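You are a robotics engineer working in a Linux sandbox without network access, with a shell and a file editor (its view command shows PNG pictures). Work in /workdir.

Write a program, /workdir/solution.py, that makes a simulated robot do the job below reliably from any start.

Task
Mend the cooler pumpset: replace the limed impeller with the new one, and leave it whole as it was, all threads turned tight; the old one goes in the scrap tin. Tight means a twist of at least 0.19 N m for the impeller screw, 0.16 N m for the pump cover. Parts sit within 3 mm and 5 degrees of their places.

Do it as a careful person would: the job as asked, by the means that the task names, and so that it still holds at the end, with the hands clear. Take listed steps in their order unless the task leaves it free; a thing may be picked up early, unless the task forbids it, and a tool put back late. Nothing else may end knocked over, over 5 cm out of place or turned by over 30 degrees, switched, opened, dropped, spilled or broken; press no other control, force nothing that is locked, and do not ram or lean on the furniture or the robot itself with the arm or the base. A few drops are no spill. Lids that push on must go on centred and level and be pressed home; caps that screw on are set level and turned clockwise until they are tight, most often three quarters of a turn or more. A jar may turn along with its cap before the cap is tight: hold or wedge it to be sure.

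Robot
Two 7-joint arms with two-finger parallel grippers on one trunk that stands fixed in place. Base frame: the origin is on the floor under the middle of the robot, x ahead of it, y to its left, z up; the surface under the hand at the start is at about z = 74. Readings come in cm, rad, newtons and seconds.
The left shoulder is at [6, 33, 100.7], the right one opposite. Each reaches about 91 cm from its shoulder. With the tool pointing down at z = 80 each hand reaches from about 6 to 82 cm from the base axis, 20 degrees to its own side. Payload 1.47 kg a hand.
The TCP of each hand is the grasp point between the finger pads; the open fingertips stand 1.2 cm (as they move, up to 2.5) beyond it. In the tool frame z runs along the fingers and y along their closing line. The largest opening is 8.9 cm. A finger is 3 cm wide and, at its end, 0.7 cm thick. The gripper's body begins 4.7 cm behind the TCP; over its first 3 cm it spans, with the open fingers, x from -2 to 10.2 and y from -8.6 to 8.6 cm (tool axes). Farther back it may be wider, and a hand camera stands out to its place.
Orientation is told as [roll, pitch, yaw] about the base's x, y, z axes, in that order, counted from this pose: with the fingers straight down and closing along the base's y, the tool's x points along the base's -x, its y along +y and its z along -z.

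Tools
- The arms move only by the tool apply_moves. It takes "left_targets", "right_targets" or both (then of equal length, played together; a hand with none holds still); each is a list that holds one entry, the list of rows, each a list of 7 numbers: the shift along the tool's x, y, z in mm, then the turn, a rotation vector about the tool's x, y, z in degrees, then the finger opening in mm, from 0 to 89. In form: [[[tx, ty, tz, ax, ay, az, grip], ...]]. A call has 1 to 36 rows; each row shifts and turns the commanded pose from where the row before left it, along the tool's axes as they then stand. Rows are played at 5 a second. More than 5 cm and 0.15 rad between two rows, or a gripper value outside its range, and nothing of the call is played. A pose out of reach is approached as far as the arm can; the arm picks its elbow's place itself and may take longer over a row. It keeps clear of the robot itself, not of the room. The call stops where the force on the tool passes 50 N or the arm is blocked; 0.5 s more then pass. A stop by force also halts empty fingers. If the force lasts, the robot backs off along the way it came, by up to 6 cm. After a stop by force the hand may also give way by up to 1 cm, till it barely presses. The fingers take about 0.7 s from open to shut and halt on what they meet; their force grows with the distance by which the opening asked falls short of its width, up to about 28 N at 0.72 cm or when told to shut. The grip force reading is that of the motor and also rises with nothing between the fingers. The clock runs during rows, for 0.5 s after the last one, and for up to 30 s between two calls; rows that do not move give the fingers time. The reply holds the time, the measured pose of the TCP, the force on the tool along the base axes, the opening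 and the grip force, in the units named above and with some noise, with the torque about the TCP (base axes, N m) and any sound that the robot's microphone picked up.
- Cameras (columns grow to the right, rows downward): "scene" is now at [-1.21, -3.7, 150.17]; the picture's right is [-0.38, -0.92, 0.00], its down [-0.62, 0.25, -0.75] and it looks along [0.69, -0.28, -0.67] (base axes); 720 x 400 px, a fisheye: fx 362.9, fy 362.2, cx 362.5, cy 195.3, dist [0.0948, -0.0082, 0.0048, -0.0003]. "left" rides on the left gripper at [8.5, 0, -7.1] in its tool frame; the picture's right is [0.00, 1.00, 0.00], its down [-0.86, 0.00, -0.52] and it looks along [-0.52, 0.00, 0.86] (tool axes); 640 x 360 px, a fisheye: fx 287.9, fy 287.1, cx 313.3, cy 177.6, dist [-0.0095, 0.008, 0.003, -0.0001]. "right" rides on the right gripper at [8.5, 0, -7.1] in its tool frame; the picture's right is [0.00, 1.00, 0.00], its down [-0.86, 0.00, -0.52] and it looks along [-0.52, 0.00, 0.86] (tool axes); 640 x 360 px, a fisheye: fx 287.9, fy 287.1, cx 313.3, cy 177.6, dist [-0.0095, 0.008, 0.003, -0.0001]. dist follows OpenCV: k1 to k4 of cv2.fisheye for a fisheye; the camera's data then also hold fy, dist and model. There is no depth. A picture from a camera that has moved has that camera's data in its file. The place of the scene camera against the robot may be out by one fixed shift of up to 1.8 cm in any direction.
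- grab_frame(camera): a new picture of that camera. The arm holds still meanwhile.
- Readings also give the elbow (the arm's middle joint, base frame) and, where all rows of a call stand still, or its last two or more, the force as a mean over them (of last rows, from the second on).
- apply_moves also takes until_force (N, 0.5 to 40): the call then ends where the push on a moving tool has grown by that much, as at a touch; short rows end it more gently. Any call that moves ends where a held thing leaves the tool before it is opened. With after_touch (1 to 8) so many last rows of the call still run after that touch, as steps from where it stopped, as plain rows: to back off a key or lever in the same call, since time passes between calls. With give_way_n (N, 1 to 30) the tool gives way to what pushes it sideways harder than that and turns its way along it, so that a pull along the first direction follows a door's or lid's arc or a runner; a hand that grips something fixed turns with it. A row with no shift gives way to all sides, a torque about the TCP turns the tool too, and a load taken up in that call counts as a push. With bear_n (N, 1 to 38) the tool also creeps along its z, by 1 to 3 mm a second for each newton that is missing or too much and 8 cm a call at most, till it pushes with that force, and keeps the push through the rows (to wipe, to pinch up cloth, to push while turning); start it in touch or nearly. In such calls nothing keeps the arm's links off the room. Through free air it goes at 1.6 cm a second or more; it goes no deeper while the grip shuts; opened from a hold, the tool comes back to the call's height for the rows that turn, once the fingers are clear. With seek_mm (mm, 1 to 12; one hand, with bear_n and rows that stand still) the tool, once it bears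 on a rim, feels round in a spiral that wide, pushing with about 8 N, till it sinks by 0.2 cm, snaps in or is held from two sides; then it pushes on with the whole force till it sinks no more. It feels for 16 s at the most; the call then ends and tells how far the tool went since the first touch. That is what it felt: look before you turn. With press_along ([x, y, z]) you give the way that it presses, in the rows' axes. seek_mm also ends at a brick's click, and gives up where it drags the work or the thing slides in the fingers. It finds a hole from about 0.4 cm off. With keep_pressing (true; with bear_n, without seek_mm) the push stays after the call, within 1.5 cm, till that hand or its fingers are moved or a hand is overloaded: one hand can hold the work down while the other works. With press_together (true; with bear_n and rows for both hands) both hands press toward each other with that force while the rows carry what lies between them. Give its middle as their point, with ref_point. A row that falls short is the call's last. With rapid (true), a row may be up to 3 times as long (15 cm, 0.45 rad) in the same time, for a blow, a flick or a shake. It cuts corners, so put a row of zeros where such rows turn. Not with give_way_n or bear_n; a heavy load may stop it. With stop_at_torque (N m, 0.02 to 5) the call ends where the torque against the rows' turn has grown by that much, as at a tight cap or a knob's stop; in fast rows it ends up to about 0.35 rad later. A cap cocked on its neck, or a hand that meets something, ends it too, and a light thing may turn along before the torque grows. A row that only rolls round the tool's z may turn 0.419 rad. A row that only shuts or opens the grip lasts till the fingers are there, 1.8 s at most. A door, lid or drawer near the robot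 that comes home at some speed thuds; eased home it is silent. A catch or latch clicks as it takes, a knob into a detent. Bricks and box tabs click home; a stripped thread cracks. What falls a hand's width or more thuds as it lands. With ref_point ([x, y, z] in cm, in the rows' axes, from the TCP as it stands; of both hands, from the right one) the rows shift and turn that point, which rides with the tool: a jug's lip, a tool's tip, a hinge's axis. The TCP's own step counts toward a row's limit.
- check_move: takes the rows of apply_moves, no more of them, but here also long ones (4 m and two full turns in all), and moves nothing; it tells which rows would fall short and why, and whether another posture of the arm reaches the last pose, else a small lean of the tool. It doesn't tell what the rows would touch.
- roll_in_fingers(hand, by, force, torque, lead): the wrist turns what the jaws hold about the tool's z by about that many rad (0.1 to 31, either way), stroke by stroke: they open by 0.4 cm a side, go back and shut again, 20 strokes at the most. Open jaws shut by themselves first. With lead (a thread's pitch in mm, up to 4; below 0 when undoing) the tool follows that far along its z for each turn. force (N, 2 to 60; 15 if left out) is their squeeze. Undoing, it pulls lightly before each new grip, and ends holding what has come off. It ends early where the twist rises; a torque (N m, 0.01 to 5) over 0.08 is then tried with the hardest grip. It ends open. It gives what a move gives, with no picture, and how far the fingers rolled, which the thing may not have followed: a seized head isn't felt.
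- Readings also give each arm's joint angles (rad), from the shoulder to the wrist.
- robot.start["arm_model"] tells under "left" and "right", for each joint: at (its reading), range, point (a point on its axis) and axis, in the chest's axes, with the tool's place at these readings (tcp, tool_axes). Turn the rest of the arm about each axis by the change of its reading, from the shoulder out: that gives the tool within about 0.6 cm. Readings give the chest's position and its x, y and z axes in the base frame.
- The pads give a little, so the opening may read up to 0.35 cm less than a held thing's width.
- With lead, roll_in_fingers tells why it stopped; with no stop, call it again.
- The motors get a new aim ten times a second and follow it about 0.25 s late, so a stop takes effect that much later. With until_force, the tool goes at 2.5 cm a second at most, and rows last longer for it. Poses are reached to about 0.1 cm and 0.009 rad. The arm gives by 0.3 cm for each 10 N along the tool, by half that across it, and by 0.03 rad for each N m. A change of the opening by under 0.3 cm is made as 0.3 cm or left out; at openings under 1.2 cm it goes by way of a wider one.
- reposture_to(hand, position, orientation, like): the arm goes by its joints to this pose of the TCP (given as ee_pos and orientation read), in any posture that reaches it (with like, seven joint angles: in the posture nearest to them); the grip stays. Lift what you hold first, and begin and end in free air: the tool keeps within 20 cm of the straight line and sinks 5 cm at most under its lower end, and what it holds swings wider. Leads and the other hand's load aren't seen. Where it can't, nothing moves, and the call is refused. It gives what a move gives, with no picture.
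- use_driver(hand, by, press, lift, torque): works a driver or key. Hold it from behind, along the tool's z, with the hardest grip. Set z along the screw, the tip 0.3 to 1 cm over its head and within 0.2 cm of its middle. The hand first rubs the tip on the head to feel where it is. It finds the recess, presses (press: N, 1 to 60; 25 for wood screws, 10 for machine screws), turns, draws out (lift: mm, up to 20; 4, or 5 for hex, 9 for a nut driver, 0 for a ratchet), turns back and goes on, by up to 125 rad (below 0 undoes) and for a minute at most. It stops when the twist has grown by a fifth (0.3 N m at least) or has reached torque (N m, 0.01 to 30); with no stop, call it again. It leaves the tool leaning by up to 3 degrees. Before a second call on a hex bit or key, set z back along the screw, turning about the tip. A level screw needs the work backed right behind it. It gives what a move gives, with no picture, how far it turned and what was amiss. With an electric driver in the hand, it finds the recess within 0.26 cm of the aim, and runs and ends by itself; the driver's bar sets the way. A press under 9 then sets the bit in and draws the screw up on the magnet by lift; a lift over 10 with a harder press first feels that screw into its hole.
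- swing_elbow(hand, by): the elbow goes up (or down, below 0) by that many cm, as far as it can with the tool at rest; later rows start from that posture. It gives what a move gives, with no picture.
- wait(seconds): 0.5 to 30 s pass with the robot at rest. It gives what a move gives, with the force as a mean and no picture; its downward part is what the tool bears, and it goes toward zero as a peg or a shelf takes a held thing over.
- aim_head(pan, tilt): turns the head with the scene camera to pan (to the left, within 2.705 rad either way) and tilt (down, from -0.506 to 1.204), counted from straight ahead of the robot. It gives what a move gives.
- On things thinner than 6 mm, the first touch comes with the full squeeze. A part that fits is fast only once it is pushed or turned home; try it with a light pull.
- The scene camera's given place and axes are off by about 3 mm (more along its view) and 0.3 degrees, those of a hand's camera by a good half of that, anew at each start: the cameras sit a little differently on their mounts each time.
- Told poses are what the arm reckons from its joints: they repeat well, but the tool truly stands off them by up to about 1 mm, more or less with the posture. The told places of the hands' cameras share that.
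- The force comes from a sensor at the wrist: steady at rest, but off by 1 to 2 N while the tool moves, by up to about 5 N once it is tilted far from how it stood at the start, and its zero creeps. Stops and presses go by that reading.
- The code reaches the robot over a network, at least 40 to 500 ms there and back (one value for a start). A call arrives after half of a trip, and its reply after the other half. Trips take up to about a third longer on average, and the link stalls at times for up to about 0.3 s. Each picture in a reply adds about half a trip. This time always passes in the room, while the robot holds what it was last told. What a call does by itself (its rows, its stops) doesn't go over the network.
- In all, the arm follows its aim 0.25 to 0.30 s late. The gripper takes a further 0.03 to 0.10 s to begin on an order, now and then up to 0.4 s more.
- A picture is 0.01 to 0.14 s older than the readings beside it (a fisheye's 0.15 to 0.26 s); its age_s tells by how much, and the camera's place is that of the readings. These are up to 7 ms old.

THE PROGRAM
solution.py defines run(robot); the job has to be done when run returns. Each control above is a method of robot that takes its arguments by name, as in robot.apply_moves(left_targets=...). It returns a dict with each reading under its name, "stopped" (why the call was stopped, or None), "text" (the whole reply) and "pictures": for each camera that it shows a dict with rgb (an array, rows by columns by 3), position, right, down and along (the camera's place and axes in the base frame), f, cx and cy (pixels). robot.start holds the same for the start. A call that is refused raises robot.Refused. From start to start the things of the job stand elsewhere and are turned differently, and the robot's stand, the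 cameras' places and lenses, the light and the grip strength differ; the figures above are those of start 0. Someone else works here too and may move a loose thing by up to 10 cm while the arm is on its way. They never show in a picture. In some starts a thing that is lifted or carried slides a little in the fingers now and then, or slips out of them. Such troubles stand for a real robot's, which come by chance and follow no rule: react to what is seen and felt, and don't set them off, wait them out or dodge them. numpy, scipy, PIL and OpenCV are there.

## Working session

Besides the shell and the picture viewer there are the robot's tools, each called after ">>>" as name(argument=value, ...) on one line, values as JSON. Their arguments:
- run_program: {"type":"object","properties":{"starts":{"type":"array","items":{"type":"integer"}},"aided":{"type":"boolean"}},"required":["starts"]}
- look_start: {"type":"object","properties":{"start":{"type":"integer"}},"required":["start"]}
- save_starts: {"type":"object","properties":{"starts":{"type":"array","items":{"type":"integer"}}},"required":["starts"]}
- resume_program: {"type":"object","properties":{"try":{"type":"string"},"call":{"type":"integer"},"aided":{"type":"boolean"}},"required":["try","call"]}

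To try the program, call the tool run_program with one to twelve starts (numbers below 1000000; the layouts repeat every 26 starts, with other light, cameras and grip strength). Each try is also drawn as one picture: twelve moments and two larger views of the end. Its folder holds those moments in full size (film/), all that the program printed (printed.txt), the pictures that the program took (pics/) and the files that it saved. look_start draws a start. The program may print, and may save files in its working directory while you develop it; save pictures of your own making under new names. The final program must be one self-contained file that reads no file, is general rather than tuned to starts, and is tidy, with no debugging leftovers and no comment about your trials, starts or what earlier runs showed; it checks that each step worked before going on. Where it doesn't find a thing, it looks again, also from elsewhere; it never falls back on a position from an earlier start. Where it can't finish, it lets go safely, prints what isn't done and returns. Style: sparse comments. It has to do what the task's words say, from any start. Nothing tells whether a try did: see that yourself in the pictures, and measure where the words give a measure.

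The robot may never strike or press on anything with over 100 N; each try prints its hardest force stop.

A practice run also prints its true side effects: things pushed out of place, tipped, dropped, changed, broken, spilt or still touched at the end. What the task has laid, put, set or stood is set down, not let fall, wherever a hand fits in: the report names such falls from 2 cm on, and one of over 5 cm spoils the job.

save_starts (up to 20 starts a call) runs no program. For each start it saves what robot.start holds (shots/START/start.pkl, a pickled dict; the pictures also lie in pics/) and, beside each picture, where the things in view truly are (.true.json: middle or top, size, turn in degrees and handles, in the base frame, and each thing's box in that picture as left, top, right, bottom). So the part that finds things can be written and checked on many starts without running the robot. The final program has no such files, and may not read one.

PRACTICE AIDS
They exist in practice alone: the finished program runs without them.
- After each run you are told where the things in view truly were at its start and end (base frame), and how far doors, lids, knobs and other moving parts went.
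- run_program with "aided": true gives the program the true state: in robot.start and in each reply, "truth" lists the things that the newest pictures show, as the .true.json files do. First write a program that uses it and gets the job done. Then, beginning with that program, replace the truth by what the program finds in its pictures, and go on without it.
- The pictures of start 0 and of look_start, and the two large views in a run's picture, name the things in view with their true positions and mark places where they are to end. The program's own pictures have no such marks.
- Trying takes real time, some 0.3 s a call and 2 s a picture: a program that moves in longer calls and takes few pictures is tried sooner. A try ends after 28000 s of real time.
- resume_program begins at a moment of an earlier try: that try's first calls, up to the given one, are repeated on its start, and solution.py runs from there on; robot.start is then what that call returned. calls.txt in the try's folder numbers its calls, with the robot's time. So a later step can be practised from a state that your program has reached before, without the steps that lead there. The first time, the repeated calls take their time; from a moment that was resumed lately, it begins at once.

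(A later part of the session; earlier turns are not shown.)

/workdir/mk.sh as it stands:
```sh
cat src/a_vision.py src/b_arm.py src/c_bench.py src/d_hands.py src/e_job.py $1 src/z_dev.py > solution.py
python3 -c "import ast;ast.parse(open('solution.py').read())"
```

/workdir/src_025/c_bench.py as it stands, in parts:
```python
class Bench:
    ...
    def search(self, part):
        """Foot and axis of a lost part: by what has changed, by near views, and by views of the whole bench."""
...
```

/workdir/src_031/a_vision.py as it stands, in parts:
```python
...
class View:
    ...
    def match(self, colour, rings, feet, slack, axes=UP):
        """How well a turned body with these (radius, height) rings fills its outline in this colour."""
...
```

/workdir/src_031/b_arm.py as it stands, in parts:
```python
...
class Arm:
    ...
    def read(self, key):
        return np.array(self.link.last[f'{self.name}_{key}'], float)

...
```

View /workdir/runs/031_start417/film.png

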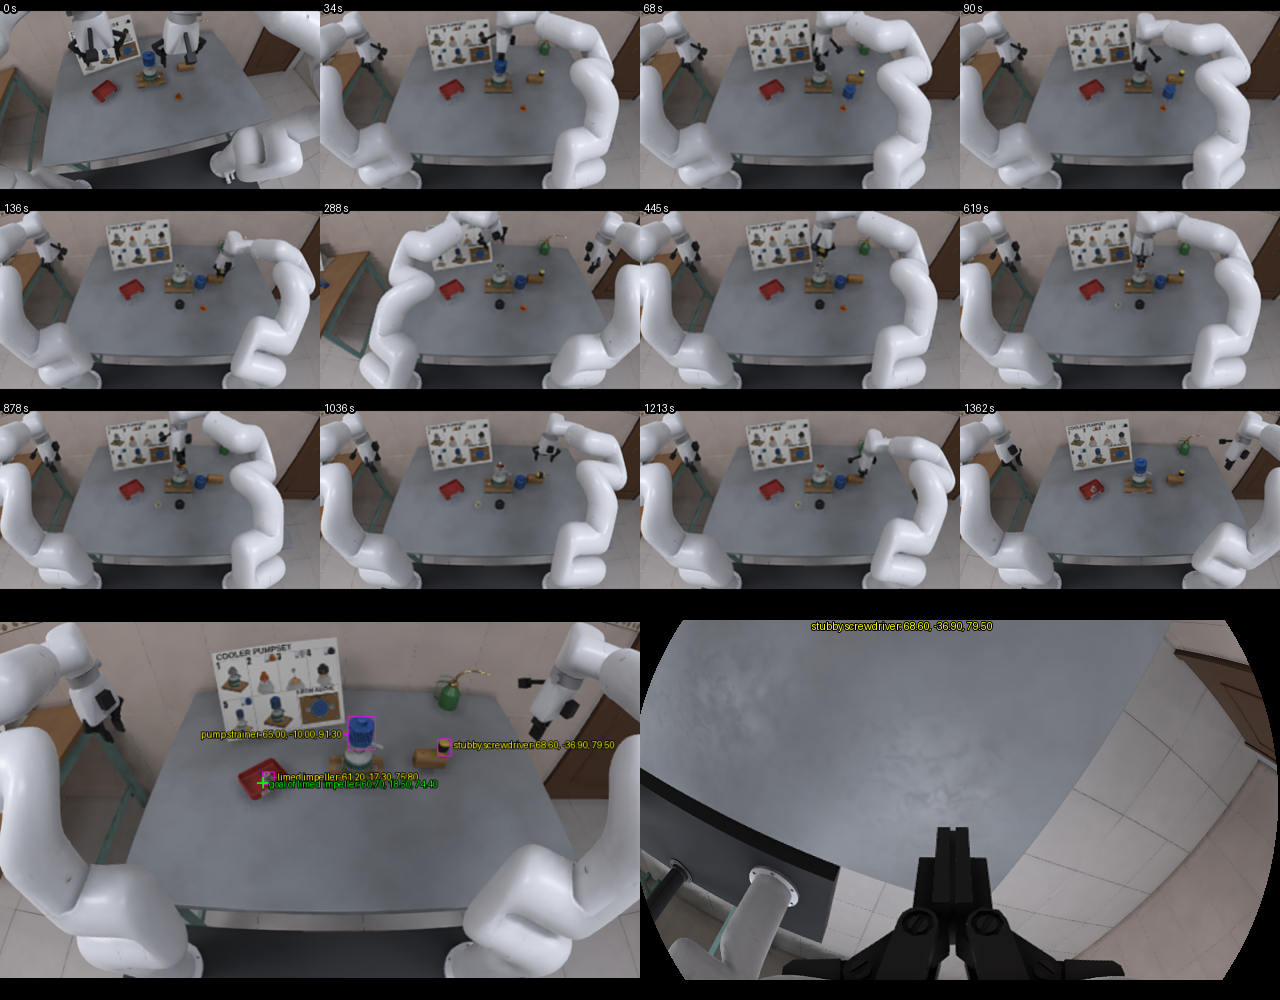

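```bash
cd /workdir; for s in runs/031_start*; do echo $s $(awk '$4=="use_driver"{printf "%s:%.0fs ", $1, $2-p} {p=$2}' $s/calls.txt); done; echo; for s in runs/030_start* runs/029_start*; do echo $s $(awk '$4=="use_driver"{printf "%s:%.0fs ", $1, $2-p} {p=$2}' $s/calls.txt); done
```

```text
runs/031_start414 55:30s 239:22s
runs/031_start415 55:30s 188:20s
runs/031_start416 54:28s 188:22s
runs/031_start417 54:63s 58:27s 105:59s 233:22s 237:19s 241:22s 245:18s 330:48s
runs/031_start418 58:33s 62:26s 66:21s 70:22s 94:59s 218:22s
runs/031_start419 54:28s 187:21s
runs/031_start420 55:31s 59:18s 63:21s 116:30s 233:23s
runs/031_start421 54:27s 183:21s
runs/031_start422 83:59s 129:57s 246:61s 250:15s
runs/031_start423 58:74s 113:26s 216:20s
runs/031_start424 58:63s 62:70s 66:38s 70:17s 92:71s 227:20s
runs/031_start425 59:27s 193:23s

runs/030_start402 58:51s 268:50s 272:17s
runs/030_start403 55:28s 197:22s
runs/030_start404 58:28s 185:23s
runs/030_start405 54:69s 108:27s 222:23s
runs/030_start406 59:31s 192:23s
runs/030_start407 54:38s 179:22s
runs/030_start408 55:60s 192:46s
runs/030_start409 54:31s 197:22s
runs/030_start410 54:31s 187:21s
runs/030_start411 54:63s 58:21s 201:38s
runs/030_start412 54:31s 187:20s
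runs/030_start413 54:28s 325:22s
runs/029_start390 54:28s 196:22s
runs/029_start391 58:28s 191:22s
runs/029_start392 54:27s 187:24s
runs/029_start393 58:68s 112:31s 228:22s
runs/029_start394 59:29s 185:23s
runs/029_start395 58:63s 62:25s 66:27s 70:22s 201:54s
runs/029_start396 54:32s 191:21s
runs/029_start397 58:27s 192:63s 196:16s
runs/029_start398 58:36s 241:22s
runs/029_start399 54:31s 189:22s
runs/029_start400 59:34s 192:48s 196:11s
runs/029_start401 106:63s 110:23s 262:38s 266:17s
```

```bash
cd /workdir && cat > drv2.py <<'EOF'
import re,glob,sys,numpy as np
from scipy.spatial.transform import Rotation
np.set_printoptions(precision=2,suppress=True,floatmode='fixed',sign=' ')
def nums(s): return np.array([float(x) for x in re.findall(r'-?\d+\.?\d*',s)])
for f in sorted(sum([glob.glob(f'runs/{r}_start*/log.txt') for r in sys.argv[1:]],[])):
    L=open(f).read().split('\n'); prev=None; T=None; pump=None; true=None
    for i,l in enumerate(L):
        if '>> pump' in l: pump=nums(l)
        if 'T pump strainer' in l and true is None: true=nums(l)[:2]
        if 'T stubby' in l: T=l
        m=re.match(r'(\d+) t([\d.]+) ([LR]) (\S+) (\{.*?\})? ?\[(.*?)\] \[(.*?)\] F \[(.*?)\] Tz (\S+) w (\S+) J (?:\S+ ){7}(.*)',l)
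        if not m: continue
        cur=(float(m[2]),nums(m[6]),nums(m[7]),float(m[10]))
        if m[4]=='use_driver':
            def tip(c):
                R=Rotation.from_euler('xyz',c[2],degrees=True).as_matrix()*[-1,1,-1]
                return c[1]+7.19*R[:,2]-[*true,92.0]
            rel=nums(T.split('rel')[1]) if T and 'rel' in T else None
            tl=re.search(r'tilt (\d+) yaw (\S+)',T) if T else None
            print(f[5:17],'L%2d'%(int(f[14:17])%26),'on ' if 'torque' in m[5] else 'off','%2.0fs'%(cur[0]-prev[0]),'from',tip(prev)[:2],'to',tip(cur),'tilt',prev[2][:2],'w',prev[3],'rel',rel,tl and tl[1],re.sub('stopped:.*','',m[11])[:60])
        prev=cur
EOF
python3 drv2.py 029 030
```

```text
029_start390 L 0 off 28s from [ 0.11 -0.04] to [-0.05 -0.04  0.14] tilt [ 0.20  0.10] w 3.12 rel [ 0.10 -0.24  2.54] 84  turned: -2.426
029_start390 L 0 on  22s from [ 0.19 -0.08] to [ 0.25 -0.11 -0.04] tilt [ 0.10  0.00] w 3.12 rel [ 0.16 -0.34  2.40] 82 the twist has grown turned: 0.314 
029_start391 L 1 off 28s from [-0.01  0.08] to [-0.12 -0.13  0.06] tilt [ 0.10  0.10] w 3.11 rel [ 0.01 -0.47  2.42] 82  turned: -2.426
029_start391 L 1 on  22s from [-0.05  0.11] to [-0.00 -0.01 -0.10] tilt [ 0.30  0.30] w 3.11 rel [ 0.01 -0.49  2.34] 83 the twist has grown turned: 0.332 
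029_start392 L 2 off 27s from [-0.04  0.08] to [ 0.03 -0.03  0.16] tilt [ 1.00 -1.50] w 3.12 rel [-0.07 -0.41  2.45] 84  turned: -2.426
029_start392 L 2 on  24s from [-0.02  0.03] to [-0.04 -0.11 -0.03] tilt [ 1.10 -1.60] w 3.12 rel [ 0.14 -0.35  2.49] 85 the twist has grown turned: 0.314 
029_start393 L 3 off 68s from [-0.02  0.07] to [-0.09 -0.27  0.27] tilt [-0.10  0.00] w 3.13 rel [ 0.16 -0.29  2.38] 85  turned: -2.426
029_start393 L 3 off 31s from [-0.06  0.02] to [-0.21 -0.02  0.16] tilt [ 0.20  0.20] w 3.15 rel [-0.01  0.40  2.42] 82  turned: -2.426
029_start393 L 3 on  22s from [-0.02 -0.01] to [-0.23 -0.00 -0.10] tilt [-0.10  0.00] w 3.15 rel [ 0.02  0.42  2.36] 82 the twist has grown turned: 0.611 
029_start394 L 4 off 29s from [-0.09 -0.03] to [-0.07  0.13  0.17] tilt [ 3.20 -5.80] w 3.14 rel [-0.04 -0.29  2.46] 88  turned: -2.426
029_start394 L 4 on  23s from [-0.02 -0.11] to [-0.14  0.06 -0.13] tilt [ 3.10 -5.60] w 3.14 rel [-0.07 -0.21  2.32] 88 the twist has grown turned: 0.873 
029_start395 L 5 off 63s from [ 0.13  0.02] to [ 0.54  0.20  0.11] tilt [ 0.10 -0.20] w 3.12 rel [-0.02 -0.32  2.47] 85  turned: -2.426
029_start395 L 5 off 25s from [-0.07 -0.02] to [ 0.46  0.39 -0.03] tilt [ 0.10 -0.10] w 3.09 rel [ 0.01 -0.28  2.39] 85  turned: -2.426
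029_start395 L 5 off 27s from [-0.00  0.09] to [-0.41  0.31  0.02] tilt [ 0.40 -0.20] w 3.09 rel [ 0.06 -0.36  2.40] 85  turned: -2.409
029_start395 L 5 off 22s from [-0.21 -0.05] to [-0.19  0.44  0.05] tilt [-0.20 -0.10] w 3.09 rel [ 0.04 -0.38  2.42] 84  turned: -2.426
029_start395 L 5 on  54s from [ 0.07  0.09] to [-0.11  0.15  0.02] tilt [ 0.00  0.00] w 3.12 rel [-0.09 -0.30  2.44] 85 the twist has grown turned: 0.332 
029_start396 L 6 off 32s from [ 0.05  0.10] to [-0.11 -0.03  0.16] tilt [ 0.00 -0.20] w 3.13 rel [-0.02 -0.33  2.47] 84  turned: -2.426
029_start396 L 6 on  21s from [ 0.07  0.07] to [-0.17  0.09 -0.03] tilt [-0.10 -0.10] w 3.16 rel [-0.07  0.44  2.44] 82 the twist has grown turned: 0.593 
029_start397 L 7 off 27s from [ 0.03 -0.03] to [-0.01 -0.03  0.12] tilt [ 0.10  0.10] w 3.12 rel [-0.02 -0.30  2.47] 84  turned: -2.426
029_start397 L 7 on  63s from [ 0.07  0.01] to [-0.43  0.38  0.19] tilt [ 0.10  0.20] w 3.12 rel [ 0.06  0.50  2.41] 82 the bit has found no recess turned: 0.0 
029_start397 L 7 on  16s from [-0.11 -0.07] to [-0.08  0.05 -0.03] tilt [ 0.00  0.00] w 3.12 rel [-0.04  0.48  2.39] 82 the twist has grown turned: 0.332 
029_start398 L 8 off 36s from [ 0.05  0.06] to [-0.15  0.00 -0.26] tilt [-0.10 -0.10] w 3.07 rel [-0.10 -0.38  2.00] 83  turned: -2.409
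029_start398 L 8 on  22s from [ 0.05 -0.01] to [ 0.03  0.16  0.03] tilt [ 0.10  0.10] w 3.13 rel [-0.21  0.43  2.52] 83 the twist has grown turned: 0.873 
029_start399 L 9 off 31s from [ 0.00  0.10] to [-0.14 -0.07  0.10] tilt [ 1.30 -1.90] w 3.13 rel [ 0.13 -0.40  2.43] 85  turned: -2.409
029_start399 L 9 on  22s from [ 0.01  0.04] to [-0.04 -0.17 -0.03] tilt [ 1.30 -1.80] w 3.13 rel [ 0.14 -0.34  2.43] 85 the twist has grown turned: 0.332 
029_start400 L10 off 34s from [-0.06 -0.00] to [-0.09 -0.20  0.19] tilt [ 3.40 -5.60] w 3.11 rel [ 0.01 -0.20  2.44] 88  turned: -2.426
029_start400 L10 on  48s from [-0.06 -0.01] to [ 0.66  0.68 -0.08] tilt [ 3.50 -5.50] w 3.15 rel [ 0.08 -0.18  2.49] 90 the bit has left its recess turned: 3.054 
029_start400 L10 on  11s from [-0.17 -0.07] to [-0.05 -0.19 -0.03] tilt [ 3.10 -5.30] w 3.15 rel [ 0.12 -0.27  2.46] 89 the twist has grown turned: 0.349 
029_start401 L11 off 63s from [-0.00  0.05] to [ 0.61  0.13  0.24] tilt [ 0.10  0.10] w 3.11 rel [-0.03 -0.24  2.42] 85 the bit has found no recess turned: 0.0 
029_start401 L11 off 23s from [-0.13 -0.05] to [-0.22 -0.01  0.04] tilt [ 0.30  0.00] w 3.11 rel [-0.09 -0.32  2.37] 85  turned: -2.426
029_start401 L11 on  38s from [ 0.02  0.02] to [ 1.20  0.12 -1.23] tilt [-0.10  0.00] w 3.17 rel [-0.10 -0.21  2.50] 85 the work gives way under the push turned: 6.039 
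029_start401 L11 on  17s from [-0.14 -0.02] to [-0.18  0.08 -0.01] tilt [ 0.10  0.20] w 3.11 rel [-0.07 -0.26  2.51] 85 the twist has grown turned: 0.576 
030_start402 L12 off 51s from [ 0.03  0.07] to [-0.16  0.01  0.21] tilt [-0.10  0.00] w 3.13 rel [-0.09 -0.27  2.50] 85  turned: -2.426
030_start402 L12 on  50s from [ 0.09  0.00] to [ 1.42 -0.14 -1.00] tilt [ 0.00  0.10] w 3.09 rel [-0.13 -0.29  2.51] 85 the work gives way under the push turned: 3.875 
030_start402 L12 on  17s from [-0.12 -0.09] to [ 0.03  0.24 -0.00] tilt [-0.20 -0.20] w 3.09 rel [-0.16 -0.31  2.46] 84 the twist has grown turned: 0.593 
030_start403 L13 off 28s from [ 0.09 -0.02] to [-0.05 -0.03 -0.45] tilt [ 0.10 -0.20] w 3.1 rel [-0.08 -0.28  2.47] 85  turned: -2.426
030_start403 L13 on  22s from [ 0.06  0.00] to [-0.11  0.04 -0.01] tilt [ 0.10  0.10] w 3.13 rel [-0.10  0.40  2.50] 82 the twist has grown turned: 0.611 
030_start404 L14 off 28s from [ 0.03 -0.06] to [-0.07  0.09  0.20] tilt [-0.20  0.00] w 3.12 rel [-0.10 -0.36  2.49] 84  turned: -2.426
030_start404 L14 on  23s from [ 0.03  0.00] to [-0.09  0.20  0.02] tilt [ 0.10  0.20] w 3.12 rel [-0.08 -0.29  2.49] 84 the twist has grown turned: 0.576 
030_start405 L15 off 69s from [ 0.11  0.12] to [-0.24  0.23  0.41] tilt [ 0.20  0.10] w 3.12 rel [-0.02 -0.30  2.42] 85  turned: -2.409
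030_start405 L15 off 27s from [ 0.06  0.08] to [-0.16 -0.05  0.13] tilt [ 0.00  0.20] w 3.12 rel [ 0.02  0.33  2.43] 83  turned: -2.409
030_start405 L15 on  23s from [-0.01  0.01] to [-0.20  0.01 -0.01] tilt [-0.20  0.10] w 3.12 rel [ 0.05  0.38  2.45] 82 the twist has grown turned: 0.332 
030_start406 L16 off 31s from [ 0.01  0.01] to [-0.15  0.04  0.11] tilt [ 3.40 -5.80] w 3.12 rel [-0.06 -0.31  2.40] 88  turned: -2.426
030_start406 L16 on  23s from [-0.16 -0.12] to [-0.03  0.16 -0.05] tilt [ 3.10 -5.60] w 3.12 rel [-0.04  0.50  2.45] 78 the twist has grown turned: 0.314 
030_start407 L17 off 38s from [ 0.02  0.02] to [-0.02 -0.19  0.14] tilt [-0.10 -0.10] w 3.14 rel [ 0.03 -0.35  2.44] 85  turned: -2.426
030_start407 L17 on  22s from [ 0.00  0.07] to [-0.23  0.11 -0.06] tilt [ 0.10  0.00] w 3.14 rel [ 0.03 -0.28  2.42] 85 the twist has grown turned: 1.676 
030_start408 L18 off 60s from [ 0.03  0.13] to [-0.09 -0.10  0.25] tilt [ 1.10 -1.80] w 3.14 rel [-0.03 -0.34  2.37] 86  turned: -2.426
030_start408 L18 on  46s from [-0.06  0.12] to [ 0.05  0.22 -0.04] tilt [ 1.20 -1.70] w 3.14 rel [-0.21  0.28  2.34] 81 the twist has grown turned: 0.349 
030_start409 L19 off 31s from [ 0.07  0.10] to [-0.17  0.07  0.03] tilt [ 0.00  0.10] w 3.12 rel [ 0.03 -0.29  2.36] 84  turned: -2.426
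030_start409 L19 on  22s from [-0.01  0.03] to [-0.13  0.07 -0.02] tilt [-0.20  0.00] w 3.12 rel [-0.14  0.40  2.42] 82 the twist has grown stops so far: 1, the hardest at 50 N tur
030_start410 L20 off 31s from [ 0.01 -0.04] to [-0.20  0.05  0.08] tilt [ 1.10 -1.90] w 3.12 rel [ 0.05 -0.27  2.44] 86  turned: -2.426
030_start410 L20 on  21s from [-0.01  0.03] to [-0.21  0.05 -0.07] tilt [ 1.20 -1.70] w 3.17 rel [ 0.03 -0.23  2.43] 86 the twist has grown turned: 0.593 
030_start411 L21 off 63s from [-0.06  0.10] to [ 0.30  0.50  0.21] tilt [ 0.00  0.10] w 3.12 rel [ 0.01 -0.31  2.45] 85 the bit has found no recess turned: 0.0 
030_start411 L21 off 21s from [-0.24 -0.08] to [-0.24  0.00  0.11] tilt [ 0.10  0.10] w 3.12 rel [ 0.03 -0.30  2.38] 84  turned: -2.426
030_start411 L21 on  38s from [-0.07 -0.01] to [-0.10  0.13 -0.01] tilt [ 0.00  0.00] w 3.12 rel [ 0.08 -0.31  2.49] 84 the twist has grown turned: 6.318 
030_start412 L22 off 31s from [ 0.08  0.01] to [-0.11 -0.20  0.18] tilt [-0.20 -0.10] w 3.12 rel [ 0.15 -0.35  2.48] 83  turned: -2.426
030_start412 L22 on  20s from [ 0.07 -0.07] to [-0.05 -0.12  0.01] tilt [ 0.00  0.20] w 3.12 rel [ 0.16 -0.35  2.52] 83 the twist has grown turned: 0.314 
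030_start413 L23 off 28s from [ 0.02 -0.02] to [-0.32 -0.17  0.14] tilt [ 0.20 -0.10] w 3.13 rel [ 0.16 -0.30  2.47] 85  turned: -2.426
030_start413 L23 on  22s from [ 0.07  0.04] to [-0.15  0.08  0.00] tilt [ 0.10 -0.10] w 3.13 rel [-0.06  0.39  2.38] 82 the twist has grown turned: 0.611 
```

```bash
cd /workdir && cat > drv3.py <<'EOF'
import re,glob,sys,numpy as np
np.set_printoptions(precision=2,suppress=True,floatmode='fixed',sign=' ')
def nums(s): return np.array([float(x) for x in re.findall(r'-?\d+\.?\d*',s)])
A=[]
for f in sorted(sum([glob.glob(f'runs/{r}_start*/log.txt') for r in sys.argv[1:]],[])):
    L=open(f).read().split('\n'); true=None
    for i,l in enumerate(L):
        if 'T pump strainer' in l and true is None: true=np.round(nums(l)[:2])+[4,-27]
        if '>> sight screwdriver' in l:
            s=nums(l)[:2]-true; out=[]
            for k in L[i+1:i+16]:
                m=re.match(r'(\d+) t([\d.]+) ([LR]) (\S+) (\{.*?\})? ?\[(.*?)\] \[(.*?)\] F \[(.*?)\] Tz (\S+) w (\S+)',k)
                if m and float(m[10])<3.6 and nums(m[6])[2]<83: out.append((nums(m[6])[:2]-true,nums(m[7]),nums(m[8])[:2],m[10]))
                if m and nums(m[6])[2]>86 and out: break
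            if len(out)==2 and abs(s).max()<1:
                print(f[5:17],'sight',s,*['| %s %s F%s'%(o[0],o[1].round(1),o[2]) for o in out]); A.append([*s,*out[1][0],*out[1][2]])
print(np.mean(A,0),np.std(A,0))
EOF
python3 drv3.py 029 030
```

```text
029_start390 sight [ 0.00 -0.02] | [ 0.03 -0.03] [  0.20   0.10  90.70] F[ 0.00  0.10] | [ 0.02  0.00] [   0.10    0.20 -179.30] F[-0.30 -0.50]
029_start390 sight [ 0.10 -0.09] | [ 0.15 -0.10] [ 0.00 -0.30 91.30] F[ 0.30 -0.10] | [ 0.17 -0.01] [   0.00    0.00 -178.50] F[ 0.40  0.00]
029_start390 sight [ 0.16 -0.06] | [ 0.19 -0.10] [   0.00    0.00  179.90] F[ 0.20  0.00] | [ 0.16 -0.11] [  0.30  -0.10 -90.10] F[ 0.60  0.20]
029_start391 sight [-0.17  0.02] | [-0.15 -0.01] [-0.10  0.00 89.40] F[ 0.00  0.00] | [-0.19 -0.01] [   0.00    0.20  179.60] F[-0.20  0.50]
029_start391 sight [ 0.00 -0.07] | [-0.07 -0.08] [-0.10 -0.10 88.30] F[-0.40  0.40] | [-0.10 -0.02] [   0.10    0.20  178.60] F[ 0.40  0.80]
029_start391 sight [ 0.00  0.05] | [-0.02  0.03] [   0.10    0.10 -179.90] F[-0.10  0.20] | [-0.01  0.04] [  0.10  -0.10 -89.60] F[ 0.30  0.20]
029_start392 sight [-0.03 -0.02] | [ 0.02  0.01] [-0.10 -0.20 89.60] F[ 0.00  0.10] | [ 0.04 -0.03] [   0.00    0.10  179.70] F[ 0.00  0.10]
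029_start392 sight [ 0.03 -0.13] | [ 0.12 -0.14] [ 0.10 -0.20 89.40] F[-0.50  0.00] | [ 0.19 -0.09] [ -0.10   0.20 179.40] F[-0.20  0.20]
029_start392 sight [ 0.03 -0.10] | [ 0.01 -0.09] [  -0.10    0.10 -179.10] F[-0.40  0.40] | [ 0.03 -0.12] [ -0.30   0.00 -89.20] F[-0.40 -0.30]
029_start393 sight [-0.20  0.28] | [-0.17  0.29] [ 0.00 -0.10 90.00] F[ 4.10  0.10] | [-0.19  0.22] [   0.30    0.20  179.80] F[ 0.00 -2.20]
029_start393 sight [-0.22  0.29] | [-0.18  0.32] [-0.40  0.00 89.20] F[ 3.40  0.00] | [-0.20  0.21] [   0.00    0.00  179.20] F[ 0.20 -1.50]
029_start393 sight [-0.25 -0.09] | [-0.26 -0.07] [   0.00    0.10 -179.30] F[ 0.10  0.10] | [-0.19 -0.06] [  0.20   0.20 -89.30] F[ 1.40 -0.10]
029_start393 sight [-0.31 -0.09] | [-0.21 -0.07] [  -0.20   -0.20 -177.80] F[ 0.20 -0.30] | [-0.18 -0.08] [  0.00  -0.20 -88.00] F[ 2.80 -0.70]
029_start394 sight [-0.03  0.36] | [ 0.01  0.36] [ 0.00 -0.10 91.20] F[-0.20  0.40] | [ 0.08  0.14] [   0.10    0.20 -178.50] F[-0.50 -2.40]
029_start394 sight [-0.01  0.34] | [ 0.03  0.42] [  0.30   0.00  91.80] F[ 0.70  0.80] | [ 0.11  0.18] [   0.10   -0.10 -178.20] F[ 0.00 -1.90]
029_start395 sight [ 0.12  0.54] | [ 0.06  0.56] [  0.00   0.20  88.80] F[ 0.30 -0.40] | [ 0.08  0.22] [   0.10    0.00  178.60] F[ 0.00 -3.60]
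029_start395 sight [ 0.04  0.61] | [ 0.06  0.59] [ 0.10 -0.10 93.20] F[ 0.10 -0.50] | [ 0.13  0.21] [   0.40    0.00 -177.00] F[ 0.70 -5.10]
029_start396 sight [ 0.03  0.16] | [ 0.01  0.11] [ 0.00 -0.10 89.70] F[ 0.30  0.00] | [ 0.05  0.14] [   0.10    0.20  179.60] F[ 0.20 -0.20]
029_start396 sight [ 0.09  0.23] | [ 0.04  0.16] [ 0.20 -0.20 91.20] F[ 0.20 -0.10] | [ 0.02  0.19] [   0.10    0.10 -178.60] F[ 0.00 -0.30]
029_start396 sight [-0.18  0.14] | [-0.20  0.15] [   0.20    0.10 -173.80] F[ 0.60 -0.20] | [-0.12  0.13] [ -0.20   0.30 -83.80] F[ 1.30  0.20]
029_start397 sight [ 0.06  0.02] | [ 0.06  0.05] [-0.10 -0.20 89.90] F[ 0.40  0.10] | [ 0.09  0.02] [   0.10    0.10  179.50] F[-0.50 -0.20]
029_start397 sight [ 0.02  0.00] | [-0.05 -0.05] [-0.20  0.00 92.00] F[ 0.10  0.30] | [-0.06 -0.04] [   0.10    0.20 -177.90] F[ 0.30  0.50]
029_start397 sight [-0.13 -0.03] | [-0.15 -0.06] [   0.20    0.10 -175.10] F[-0.10  0.50] | [-0.12 -0.10] [  0.00   0.30 -84.90] F[ 0.10  0.40]
029_start398 sight [ 0.15  0.04] | [ 0.13  0.07] [ 0.00 -0.10 90.20] F[-0.70  0.10] | [ 0.10  0.04] [   0.10    0.10 -179.80] F[-0.50  0.00]
029_start398 sight [ 0.28  0.08] | [ 0.26  0.07] [  0.00   0.00  56.20] F[-0.30 -0.10] | [ 0.25  0.07] [   0.00    0.20  146.40] F[-0.30 -0.70]
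029_start398 sight [ 0.11  0.25] | [ 0.11  0.19] [   0.10    0.10  145.50] F[-1.40 -2.00] | [ 0.09  0.21] [   0.00   -0.10 -124.60] F[ 0.30 -0.40]
029_start399 sight [-0.14  0.04] | [-0.14  0.04] [ 0.20 -0.10 89.40] F[ 0.30 -0.10] | [-0.14  0.04] [   0.10    0.00  179.20] F[-0.10  0.20]
029_start399 sight [-0.10 -0.07] | [-0.14 -0.07] [ 0.00 -0.10 89.50] F[ 0.10 -0.50] | [-0.13 -0.08] [   0.30    0.10  179.40] F[ 0.60 -0.30]
029_start399 sight [ 0.01 -0.10] | [-0.01 -0.12] [ -0.40   0.20 177.90] F[ 0.50  1.10] | [-0.01 -0.16] [  0.00  -0.20 -92.30] F[-0.20 -0.20]
029_start400 sight [-0.08  0.27] | [-0.02  0.25] [  0.10   0.00  90.60] F[-0.20 -0.20] | [ 0.01  0.07] [   0.50    0.20 -179.80] F[ 0.40 -2.60]
029_start400 sight [-0.10  0.25] | [-0.03  0.14] [-0.20  0.20 86.30] F[-0.10 -0.50] | [ 0.08  0.06] [   0.10    0.20  176.10] F[ 1.60 -2.20]
029_start400 sight [-0.45 -0.07] | [-0.40 -0.12] [   0.10    0.30  175.60] F[ 0.30 -0.20] | [-0.21 -0.15] [  0.10   0.30 -94.40] F[ 5.40  0.20]
029_start401 sight [-0.03  0.22] | [ 0.01  0.15] [-0.10  0.00 90.50] F[-0.30 -0.70] | [ 0.01  0.16] [   0.10    0.10 -179.50] F[ 0.00 -0.40]
029_start401 sight [ 0.02  0.22] | [ 0.01  0.31] [-0.20  0.10 91.20] F[ 0.90 -0.90] | [ 0.02  0.18] [  -0.20    0.10 -178.70] F[ 0.20 -0.80]
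029_start401 sight [-0.18  0.13] | [-0.15  0.14] [ -0.20  -0.30 179.40] F[ 0.30 -0.60] | [-0.16  0.14] [ -0.20   0.00 -90.30] F[ 0.80 -0.60]
030_start402 sight [ 0.15  0.16] | [ 0.15  0.10] [  0.20   0.00  88.80] F[-0.70  0.30] | [ 0.18  0.14] [   0.00    0.20  178.90] F[ 0.00  0.00]
030_start402 sight [ 0.19  0.22] | [ 0.15  0.19] [  0.00   0.20  91.00] F[-1.00  0.30] | [ 0.20  0.14] [   0.20    0.10 -178.90] F[ 0.00 -1.80]
030_start403 sight [ 0.09  0.19] | [ 0.11  0.21] [-0.20  0.10 89.70] F[-0.30 -0.10] | [ 0.15  0.18] [  0.20  -0.10 179.50] F[ 0.20 -0.90]
030_start403 sight [ 0.21  0.23] | [ 0.20  0.22] [  0.20   0.00  92.80] F[-3.40 -0.50] | [ 0.24  0.13] [  -0.10   -0.10 -177.20] F[-0.10 -2.60]
030_start403 sight [-0.20  0.14] | [-0.15  0.12] [  -0.10    0.00 -175.50] F[ 0.00 -1.40] | [-0.13  0.13] [  0.20  -0.20 -85.60] F[ 0.60 -0.80]
030_start404 sight [ 0.24  0.34] | [ 0.20  0.35] [  0.00   0.00  88.70] F[ 0.20 -0.20] | [ 0.16  0.16] [   0.00    0.10  178.70] F[ 1.20 -2.60]
030_start404 sight [ 0.21  0.40] | [ 0.20  0.44] [ 0.00 -0.30 89.80] F[-0.20 -0.20] | [ 0.23  0.15] [   0.00    0.00 -180.00] F[-0.10 -3.40]
030_start405 sight [-0.03  0.22] | [-0.03  0.19] [ 0.00 -0.20 89.30] F[ 0.00  0.00] | [ 0.01  0.20] [  0.10  -0.20 179.50] F[ 0.20 -0.90]
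030_start405 sight [ 0.04  0.20] | [ 0.10  0.17] [-0.20  0.10 91.40] F[-0.30 -0.20] | [ 0.08  0.17] [   0.00    0.20 -178.70] F[-0.20  0.20]
030_start405 sight [-0.10 -0.01] | [-0.13  0.01] [   0.10    0.00  179.90] F[-0.10 -0.40] | [-0.09  0.01] [  0.00  -0.20 -89.90] F[-0.50  0.00]
030_start405 sight [-0.21 -0.01] | [-0.26 -0.01] [  -0.20    0.00 -179.60] F[-0.20  0.00] | [-0.14 -0.03] [  0.20  -0.20 -89.60] F[ 5.50  0.10]
030_start406 sight [-0.03  0.12] | [ 0.04  0.08] [ 0.00 -0.10 89.50] F[ 0.40 -0.10] | [ 0.04  0.12] [   0.20    0.10  180.00] F[ 0.00  0.00]
030_start406 sight [ 0.08  0.25] | [-0.06  0.25] [ 0.00 -0.10 89.70] F[ 1.10 -0.50] | [-0.09  0.13] [  0.20  -0.10 179.50] F[ 0.20 -3.00]
030_start406 sight [-0.27  0.10] | [-0.36  0.10] [   0.20   -0.10 -179.00] F[ 1.20 -0.60] | [-0.14  0.04] [  0.20  -0.10 -88.80] F[ 5.10 -0.10]
030_start407 sight [-0.06  0.25] | [-0.08  0.24] [-0.10  0.00 89.40] F[-0.10 -0.10] | [-0.11  0.24] [   0.20    0.10  179.90] F[-0.10 -0.80]
030_start407 sight [-0.05  0.29] | [-0.12  0.27] [-0.20  0.00 93.30] F[-0.30  0.40] | [-0.16  0.24] [   0.20    0.10 -176.80] F[-0.20 -1.90]
030_start408 sight [ 0.03  0.27] | [ 0.03  0.24] [ 0.10 -0.20 90.10] F[ 0.20 -0.10] | [ 0.02  0.25] [   0.20    0.10 -179.90] F[-0.10 -0.30]
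030_start408 sight [ 0.13  0.22] | [ 0.11  0.27] [-0.10 -0.10 91.30] F[ 0.30 -0.10] | [ 0.12  0.24] [   0.10   -0.30 -178.20] F[-0.20  0.00]
030_start408 sight [-0.11  0.19] | [-0.05  0.22] [   0.10    0.00 -177.00] F[ 0.30 -0.30] | [-0.06  0.23] [ -0.10   0.30 -86.60] F[ 0.20 -0.40]
030_start409 sight [-0.03  0.28] | [ 0.01  0.28] [ 0.00 -0.10 88.90] F[-0.10  0.30] | [ 0.02  0.24] [  0.30  -0.10 178.90] F[-1.00 -1.40]
030_start409 sight [ 0.02  0.28] | [ 0.07  0.29] [ 0.10 -0.10 90.20] F[ 0.10  0.20] | [ 0.11  0.23] [  -0.10   -0.10 -179.80] F[ 0.10 -2.20]
030_start409 sight [-0.18  0.14] | [-0.09  0.13] [   0.00   -0.10 -176.90] F[ 0.20 -0.10] | [-0.11  0.13] [  0.40  -0.20 -86.50] F[ 2.70  0.10]
030_start410 sight [ 0.00  0.30] | [ 0.00  0.33] [-0.10  0.20 90.10] F[ 0.10 -0.80] | [ 0.04  0.19] [  -0.10    0.00 -179.50] F[ 0.00 -3.00]
030_start410 sight [-0.02  0.25] | [ 0.06  0.26] [ 0.00 -0.30 91.70] F[ 0.70 -0.20] | [ 0.09  0.18] [   0.30   -0.10 -178.10] F[ 1.20 -2.50]
030_start410 sight [-0.25  0.05] | [-0.23  0.08] [  -0.20    0.00 -178.60] F[-0.20 -0.40] | [-0.13  0.08] [ -0.20  -0.20 -88.40] F[ 2.90 -0.20]
030_start411 sight [-0.14  0.22] | [-0.11  0.22] [ 0.10 -0.10 90.30] F[ 0.40  0.20] | [-0.06  0.23] [   0.20    0.00 -179.80] F[-0.50 -0.20]
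030_start411 sight [-0.18  0.06] | [-0.21  0.02] [-0.50 -0.20 91.00] F[ 2.70  0.00] | [-0.28  0.01] [   0.20   -0.10 -178.90] F[-0.10  0.50]
030_start411 sight [-0.12 -0.09] | [-0.15 -0.08] [   0.20    0.00 -177.90] F[-0.20  0.10] | [-0.17 -0.10] [  0.10   0.00 -87.60] F[ 0.10  0.10]
030_start412 sight [-0.08  0.01] | [-0.12 -0.04] [-0.10  0.00 91.20] F[ 0.10  0.50] | [-0.15 -0.01] [   0.10   -0.10 -178.50] F[-0.10  0.80]
030_start412 sight [ 0.03 -0.07] | [ 0.03 -0.09] [ 0.00 -0.20 89.50] F[-0.40  0.90] | [ 0.04 -0.11] [   0.10    0.00  179.50] F[-0.40  0.50]
030_start412 sight [-0.09 -0.07] | [-0.07 -0.11] [   0.10    0.10  178.30] F[-0.10  1.80] | [-0.07 -0.14] [  0.00  -0.20 -92.10] F[-1.30  0.80]
030_start413 sight [-0.11  0.16] | [-0.15  0.16] [-0.20  0.10 88.40] F[ 0.10 -0.50] | [-0.14  0.15] [  0.10  -0.20 178.20] F[ 0.40 -0.20]
030_start413 sight [-0.14  0.17] | [-0.13  0.15] [  0.00   0.00  90.90] F[ 0.60 -0.30] | [-0.06  0.15] [   0.20    0.30 -178.90] F[ 3.40 -0.60]
030_start413 sight [-0.17  0.00] | [-0.15 -0.02] [   0.20   -0.10 -179.20] F[ 0.90 -0.40] | [-0.15  0.02] [  0.10   0.10 -89.30] F[ 1.00 -0.20]
[-0.04  0.13 -0.01  0.08  0.51 -0.73] [ 0.14  0.16  0.13  0.12  1.32  1.22]
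```

```bash
cd /workdir && sh mk.sh && diff <(grep -v '^ *log(' solution.py | head -1574) final_031.py && echo same
```

```text
same
```

>>> run_program(starts=[414,419,425,417], aided=true)

```text
start 414: the program ran to its end; ended at 813 s after 252 calls; force stops 0; side effects: none; picture: runs/032_start414/film.png
truly, at the start (base frame, cm): new impeller middle [38.5, -13.6, 75.4], turned 10.0 degrees; pump cover middle [65.0, 0.0, 90.6], turned -90.0 degrees; pump strainer middle [65.0, 0.0, 91.3], turned -90.0 degrees; kpump scrap top [69.0, 19.2, 74.4], turned -57.0 degrees
truly, at the end (base frame, cm): pump strainer middle [65.0, 0.0, 91.3], turned -92.0 degrees; limed impeller middle [70.3, 16.2, 75.8], turned -107.0 degrees; kpump scrap top [69.0, 19.2, 74.4], turned -57.0 degrees; stubby screwdriver middle [69.4, -27.0, 79.5], turned -2.0 degrees
The pumpset is mended, and the limed impeller is in the scrap tin.

start 419: the program ran to its end; ended at 737 s after 240 calls; force stops 0; side effects: none; picture: runs/032_start419/film.png
truly, at the start (base frame, cm): new impeller middle [52.9, -19.2, 75.4], turned -167.0 degrees; pump cover middle [65.0, -5.0, 90.6], turned -90.0 degrees; pump strainer middle [65.0, -5.0, 91.3], turned -90.0 degrees; kpump scrap top [58.0, 20.9, 74.4], turned -107.0 degrees
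truly, at the end (base frame, cm): pump strainer middle [65.0, -5.0, 91.3], turned -89.0 degrees; limed impeller middle [58.9, 22.2, 75.8], turned -101.0 degrees; kpump scrap top [58.0, 20.9, 74.4], turned -107.0 degrees; stubby screwdriver middle [68.6, -31.9, 79.5], turned 178.0 degrees; scrap tin middle [58.0, 20.9, 75.6], turned -107.0 degrees
The pumpset is mended, and the limed impeller is in the scrap tin.

start 425: the program ran to its end; ended at 714 s after 247 calls; force stops 0; side effects: none; picture: runs/032_start425/film.png
truly, at the start (base frame, cm): new impeller middle [53.0, -20.1, 75.4], turned -168.0 degrees; pump cover middle [65.0, 0.0, 90.6], turned -90.0 degrees; pump strainer middle [65.0, 0.0, 91.3], turned -90.0 degrees; kpump scrap top [74.1, 22.4, 74.4], turned -123.0 degrees
truly, at the end (base frame, cm): pump strainer middle [65.0, 0.0, 91.3], turned -90.0 degrees; limed impeller middle [74.9, 23.7, 75.8], turned -138.0 degrees; kpump scrap top [74.1, 22.4, 74.4], turned -123.0 degrees; stubby screwdriver middle [69.4, -26.9, 79.5], turned -4.0 degrees
The pumpset is mended, and the limed impeller is in the scrap tin.

start 417: the program ran to its end; ended at 804 s after 266 calls; force stops 0; side effects: none; picture: runs/032_start417/film.png
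truly, at the start (base frame, cm): new impeller middle [47.8, -23.1, 75.4], turned 95.0 degrees; pump cover middle [65.0, -10.0, 90.6], turned -90.0 degrees; pump strainer middle [65.0, -10.0, 91.3], turned -90.0 degrees; kpump scrap top [60.7, 18.5, 74.4], turned -53.0 degrees
truly, at the end (base frame, cm): pump strainer middle [65.0, -10.0, 91.3], turned -90.0 degrees; limed impeller middle [62.0, 16.3, 75.8], turned -102.0 degrees; kpump scrap top [60.7, 18.5, 74.4], turned -53.0 degrees; stubby screwdriver middle [68.7, -37.0, 79.5], turned -176.0 degrees
Trouble: the new impeller slipped out of the fingers.
The pumpset is mended, and the limed impeller is in the scrap tin.
```

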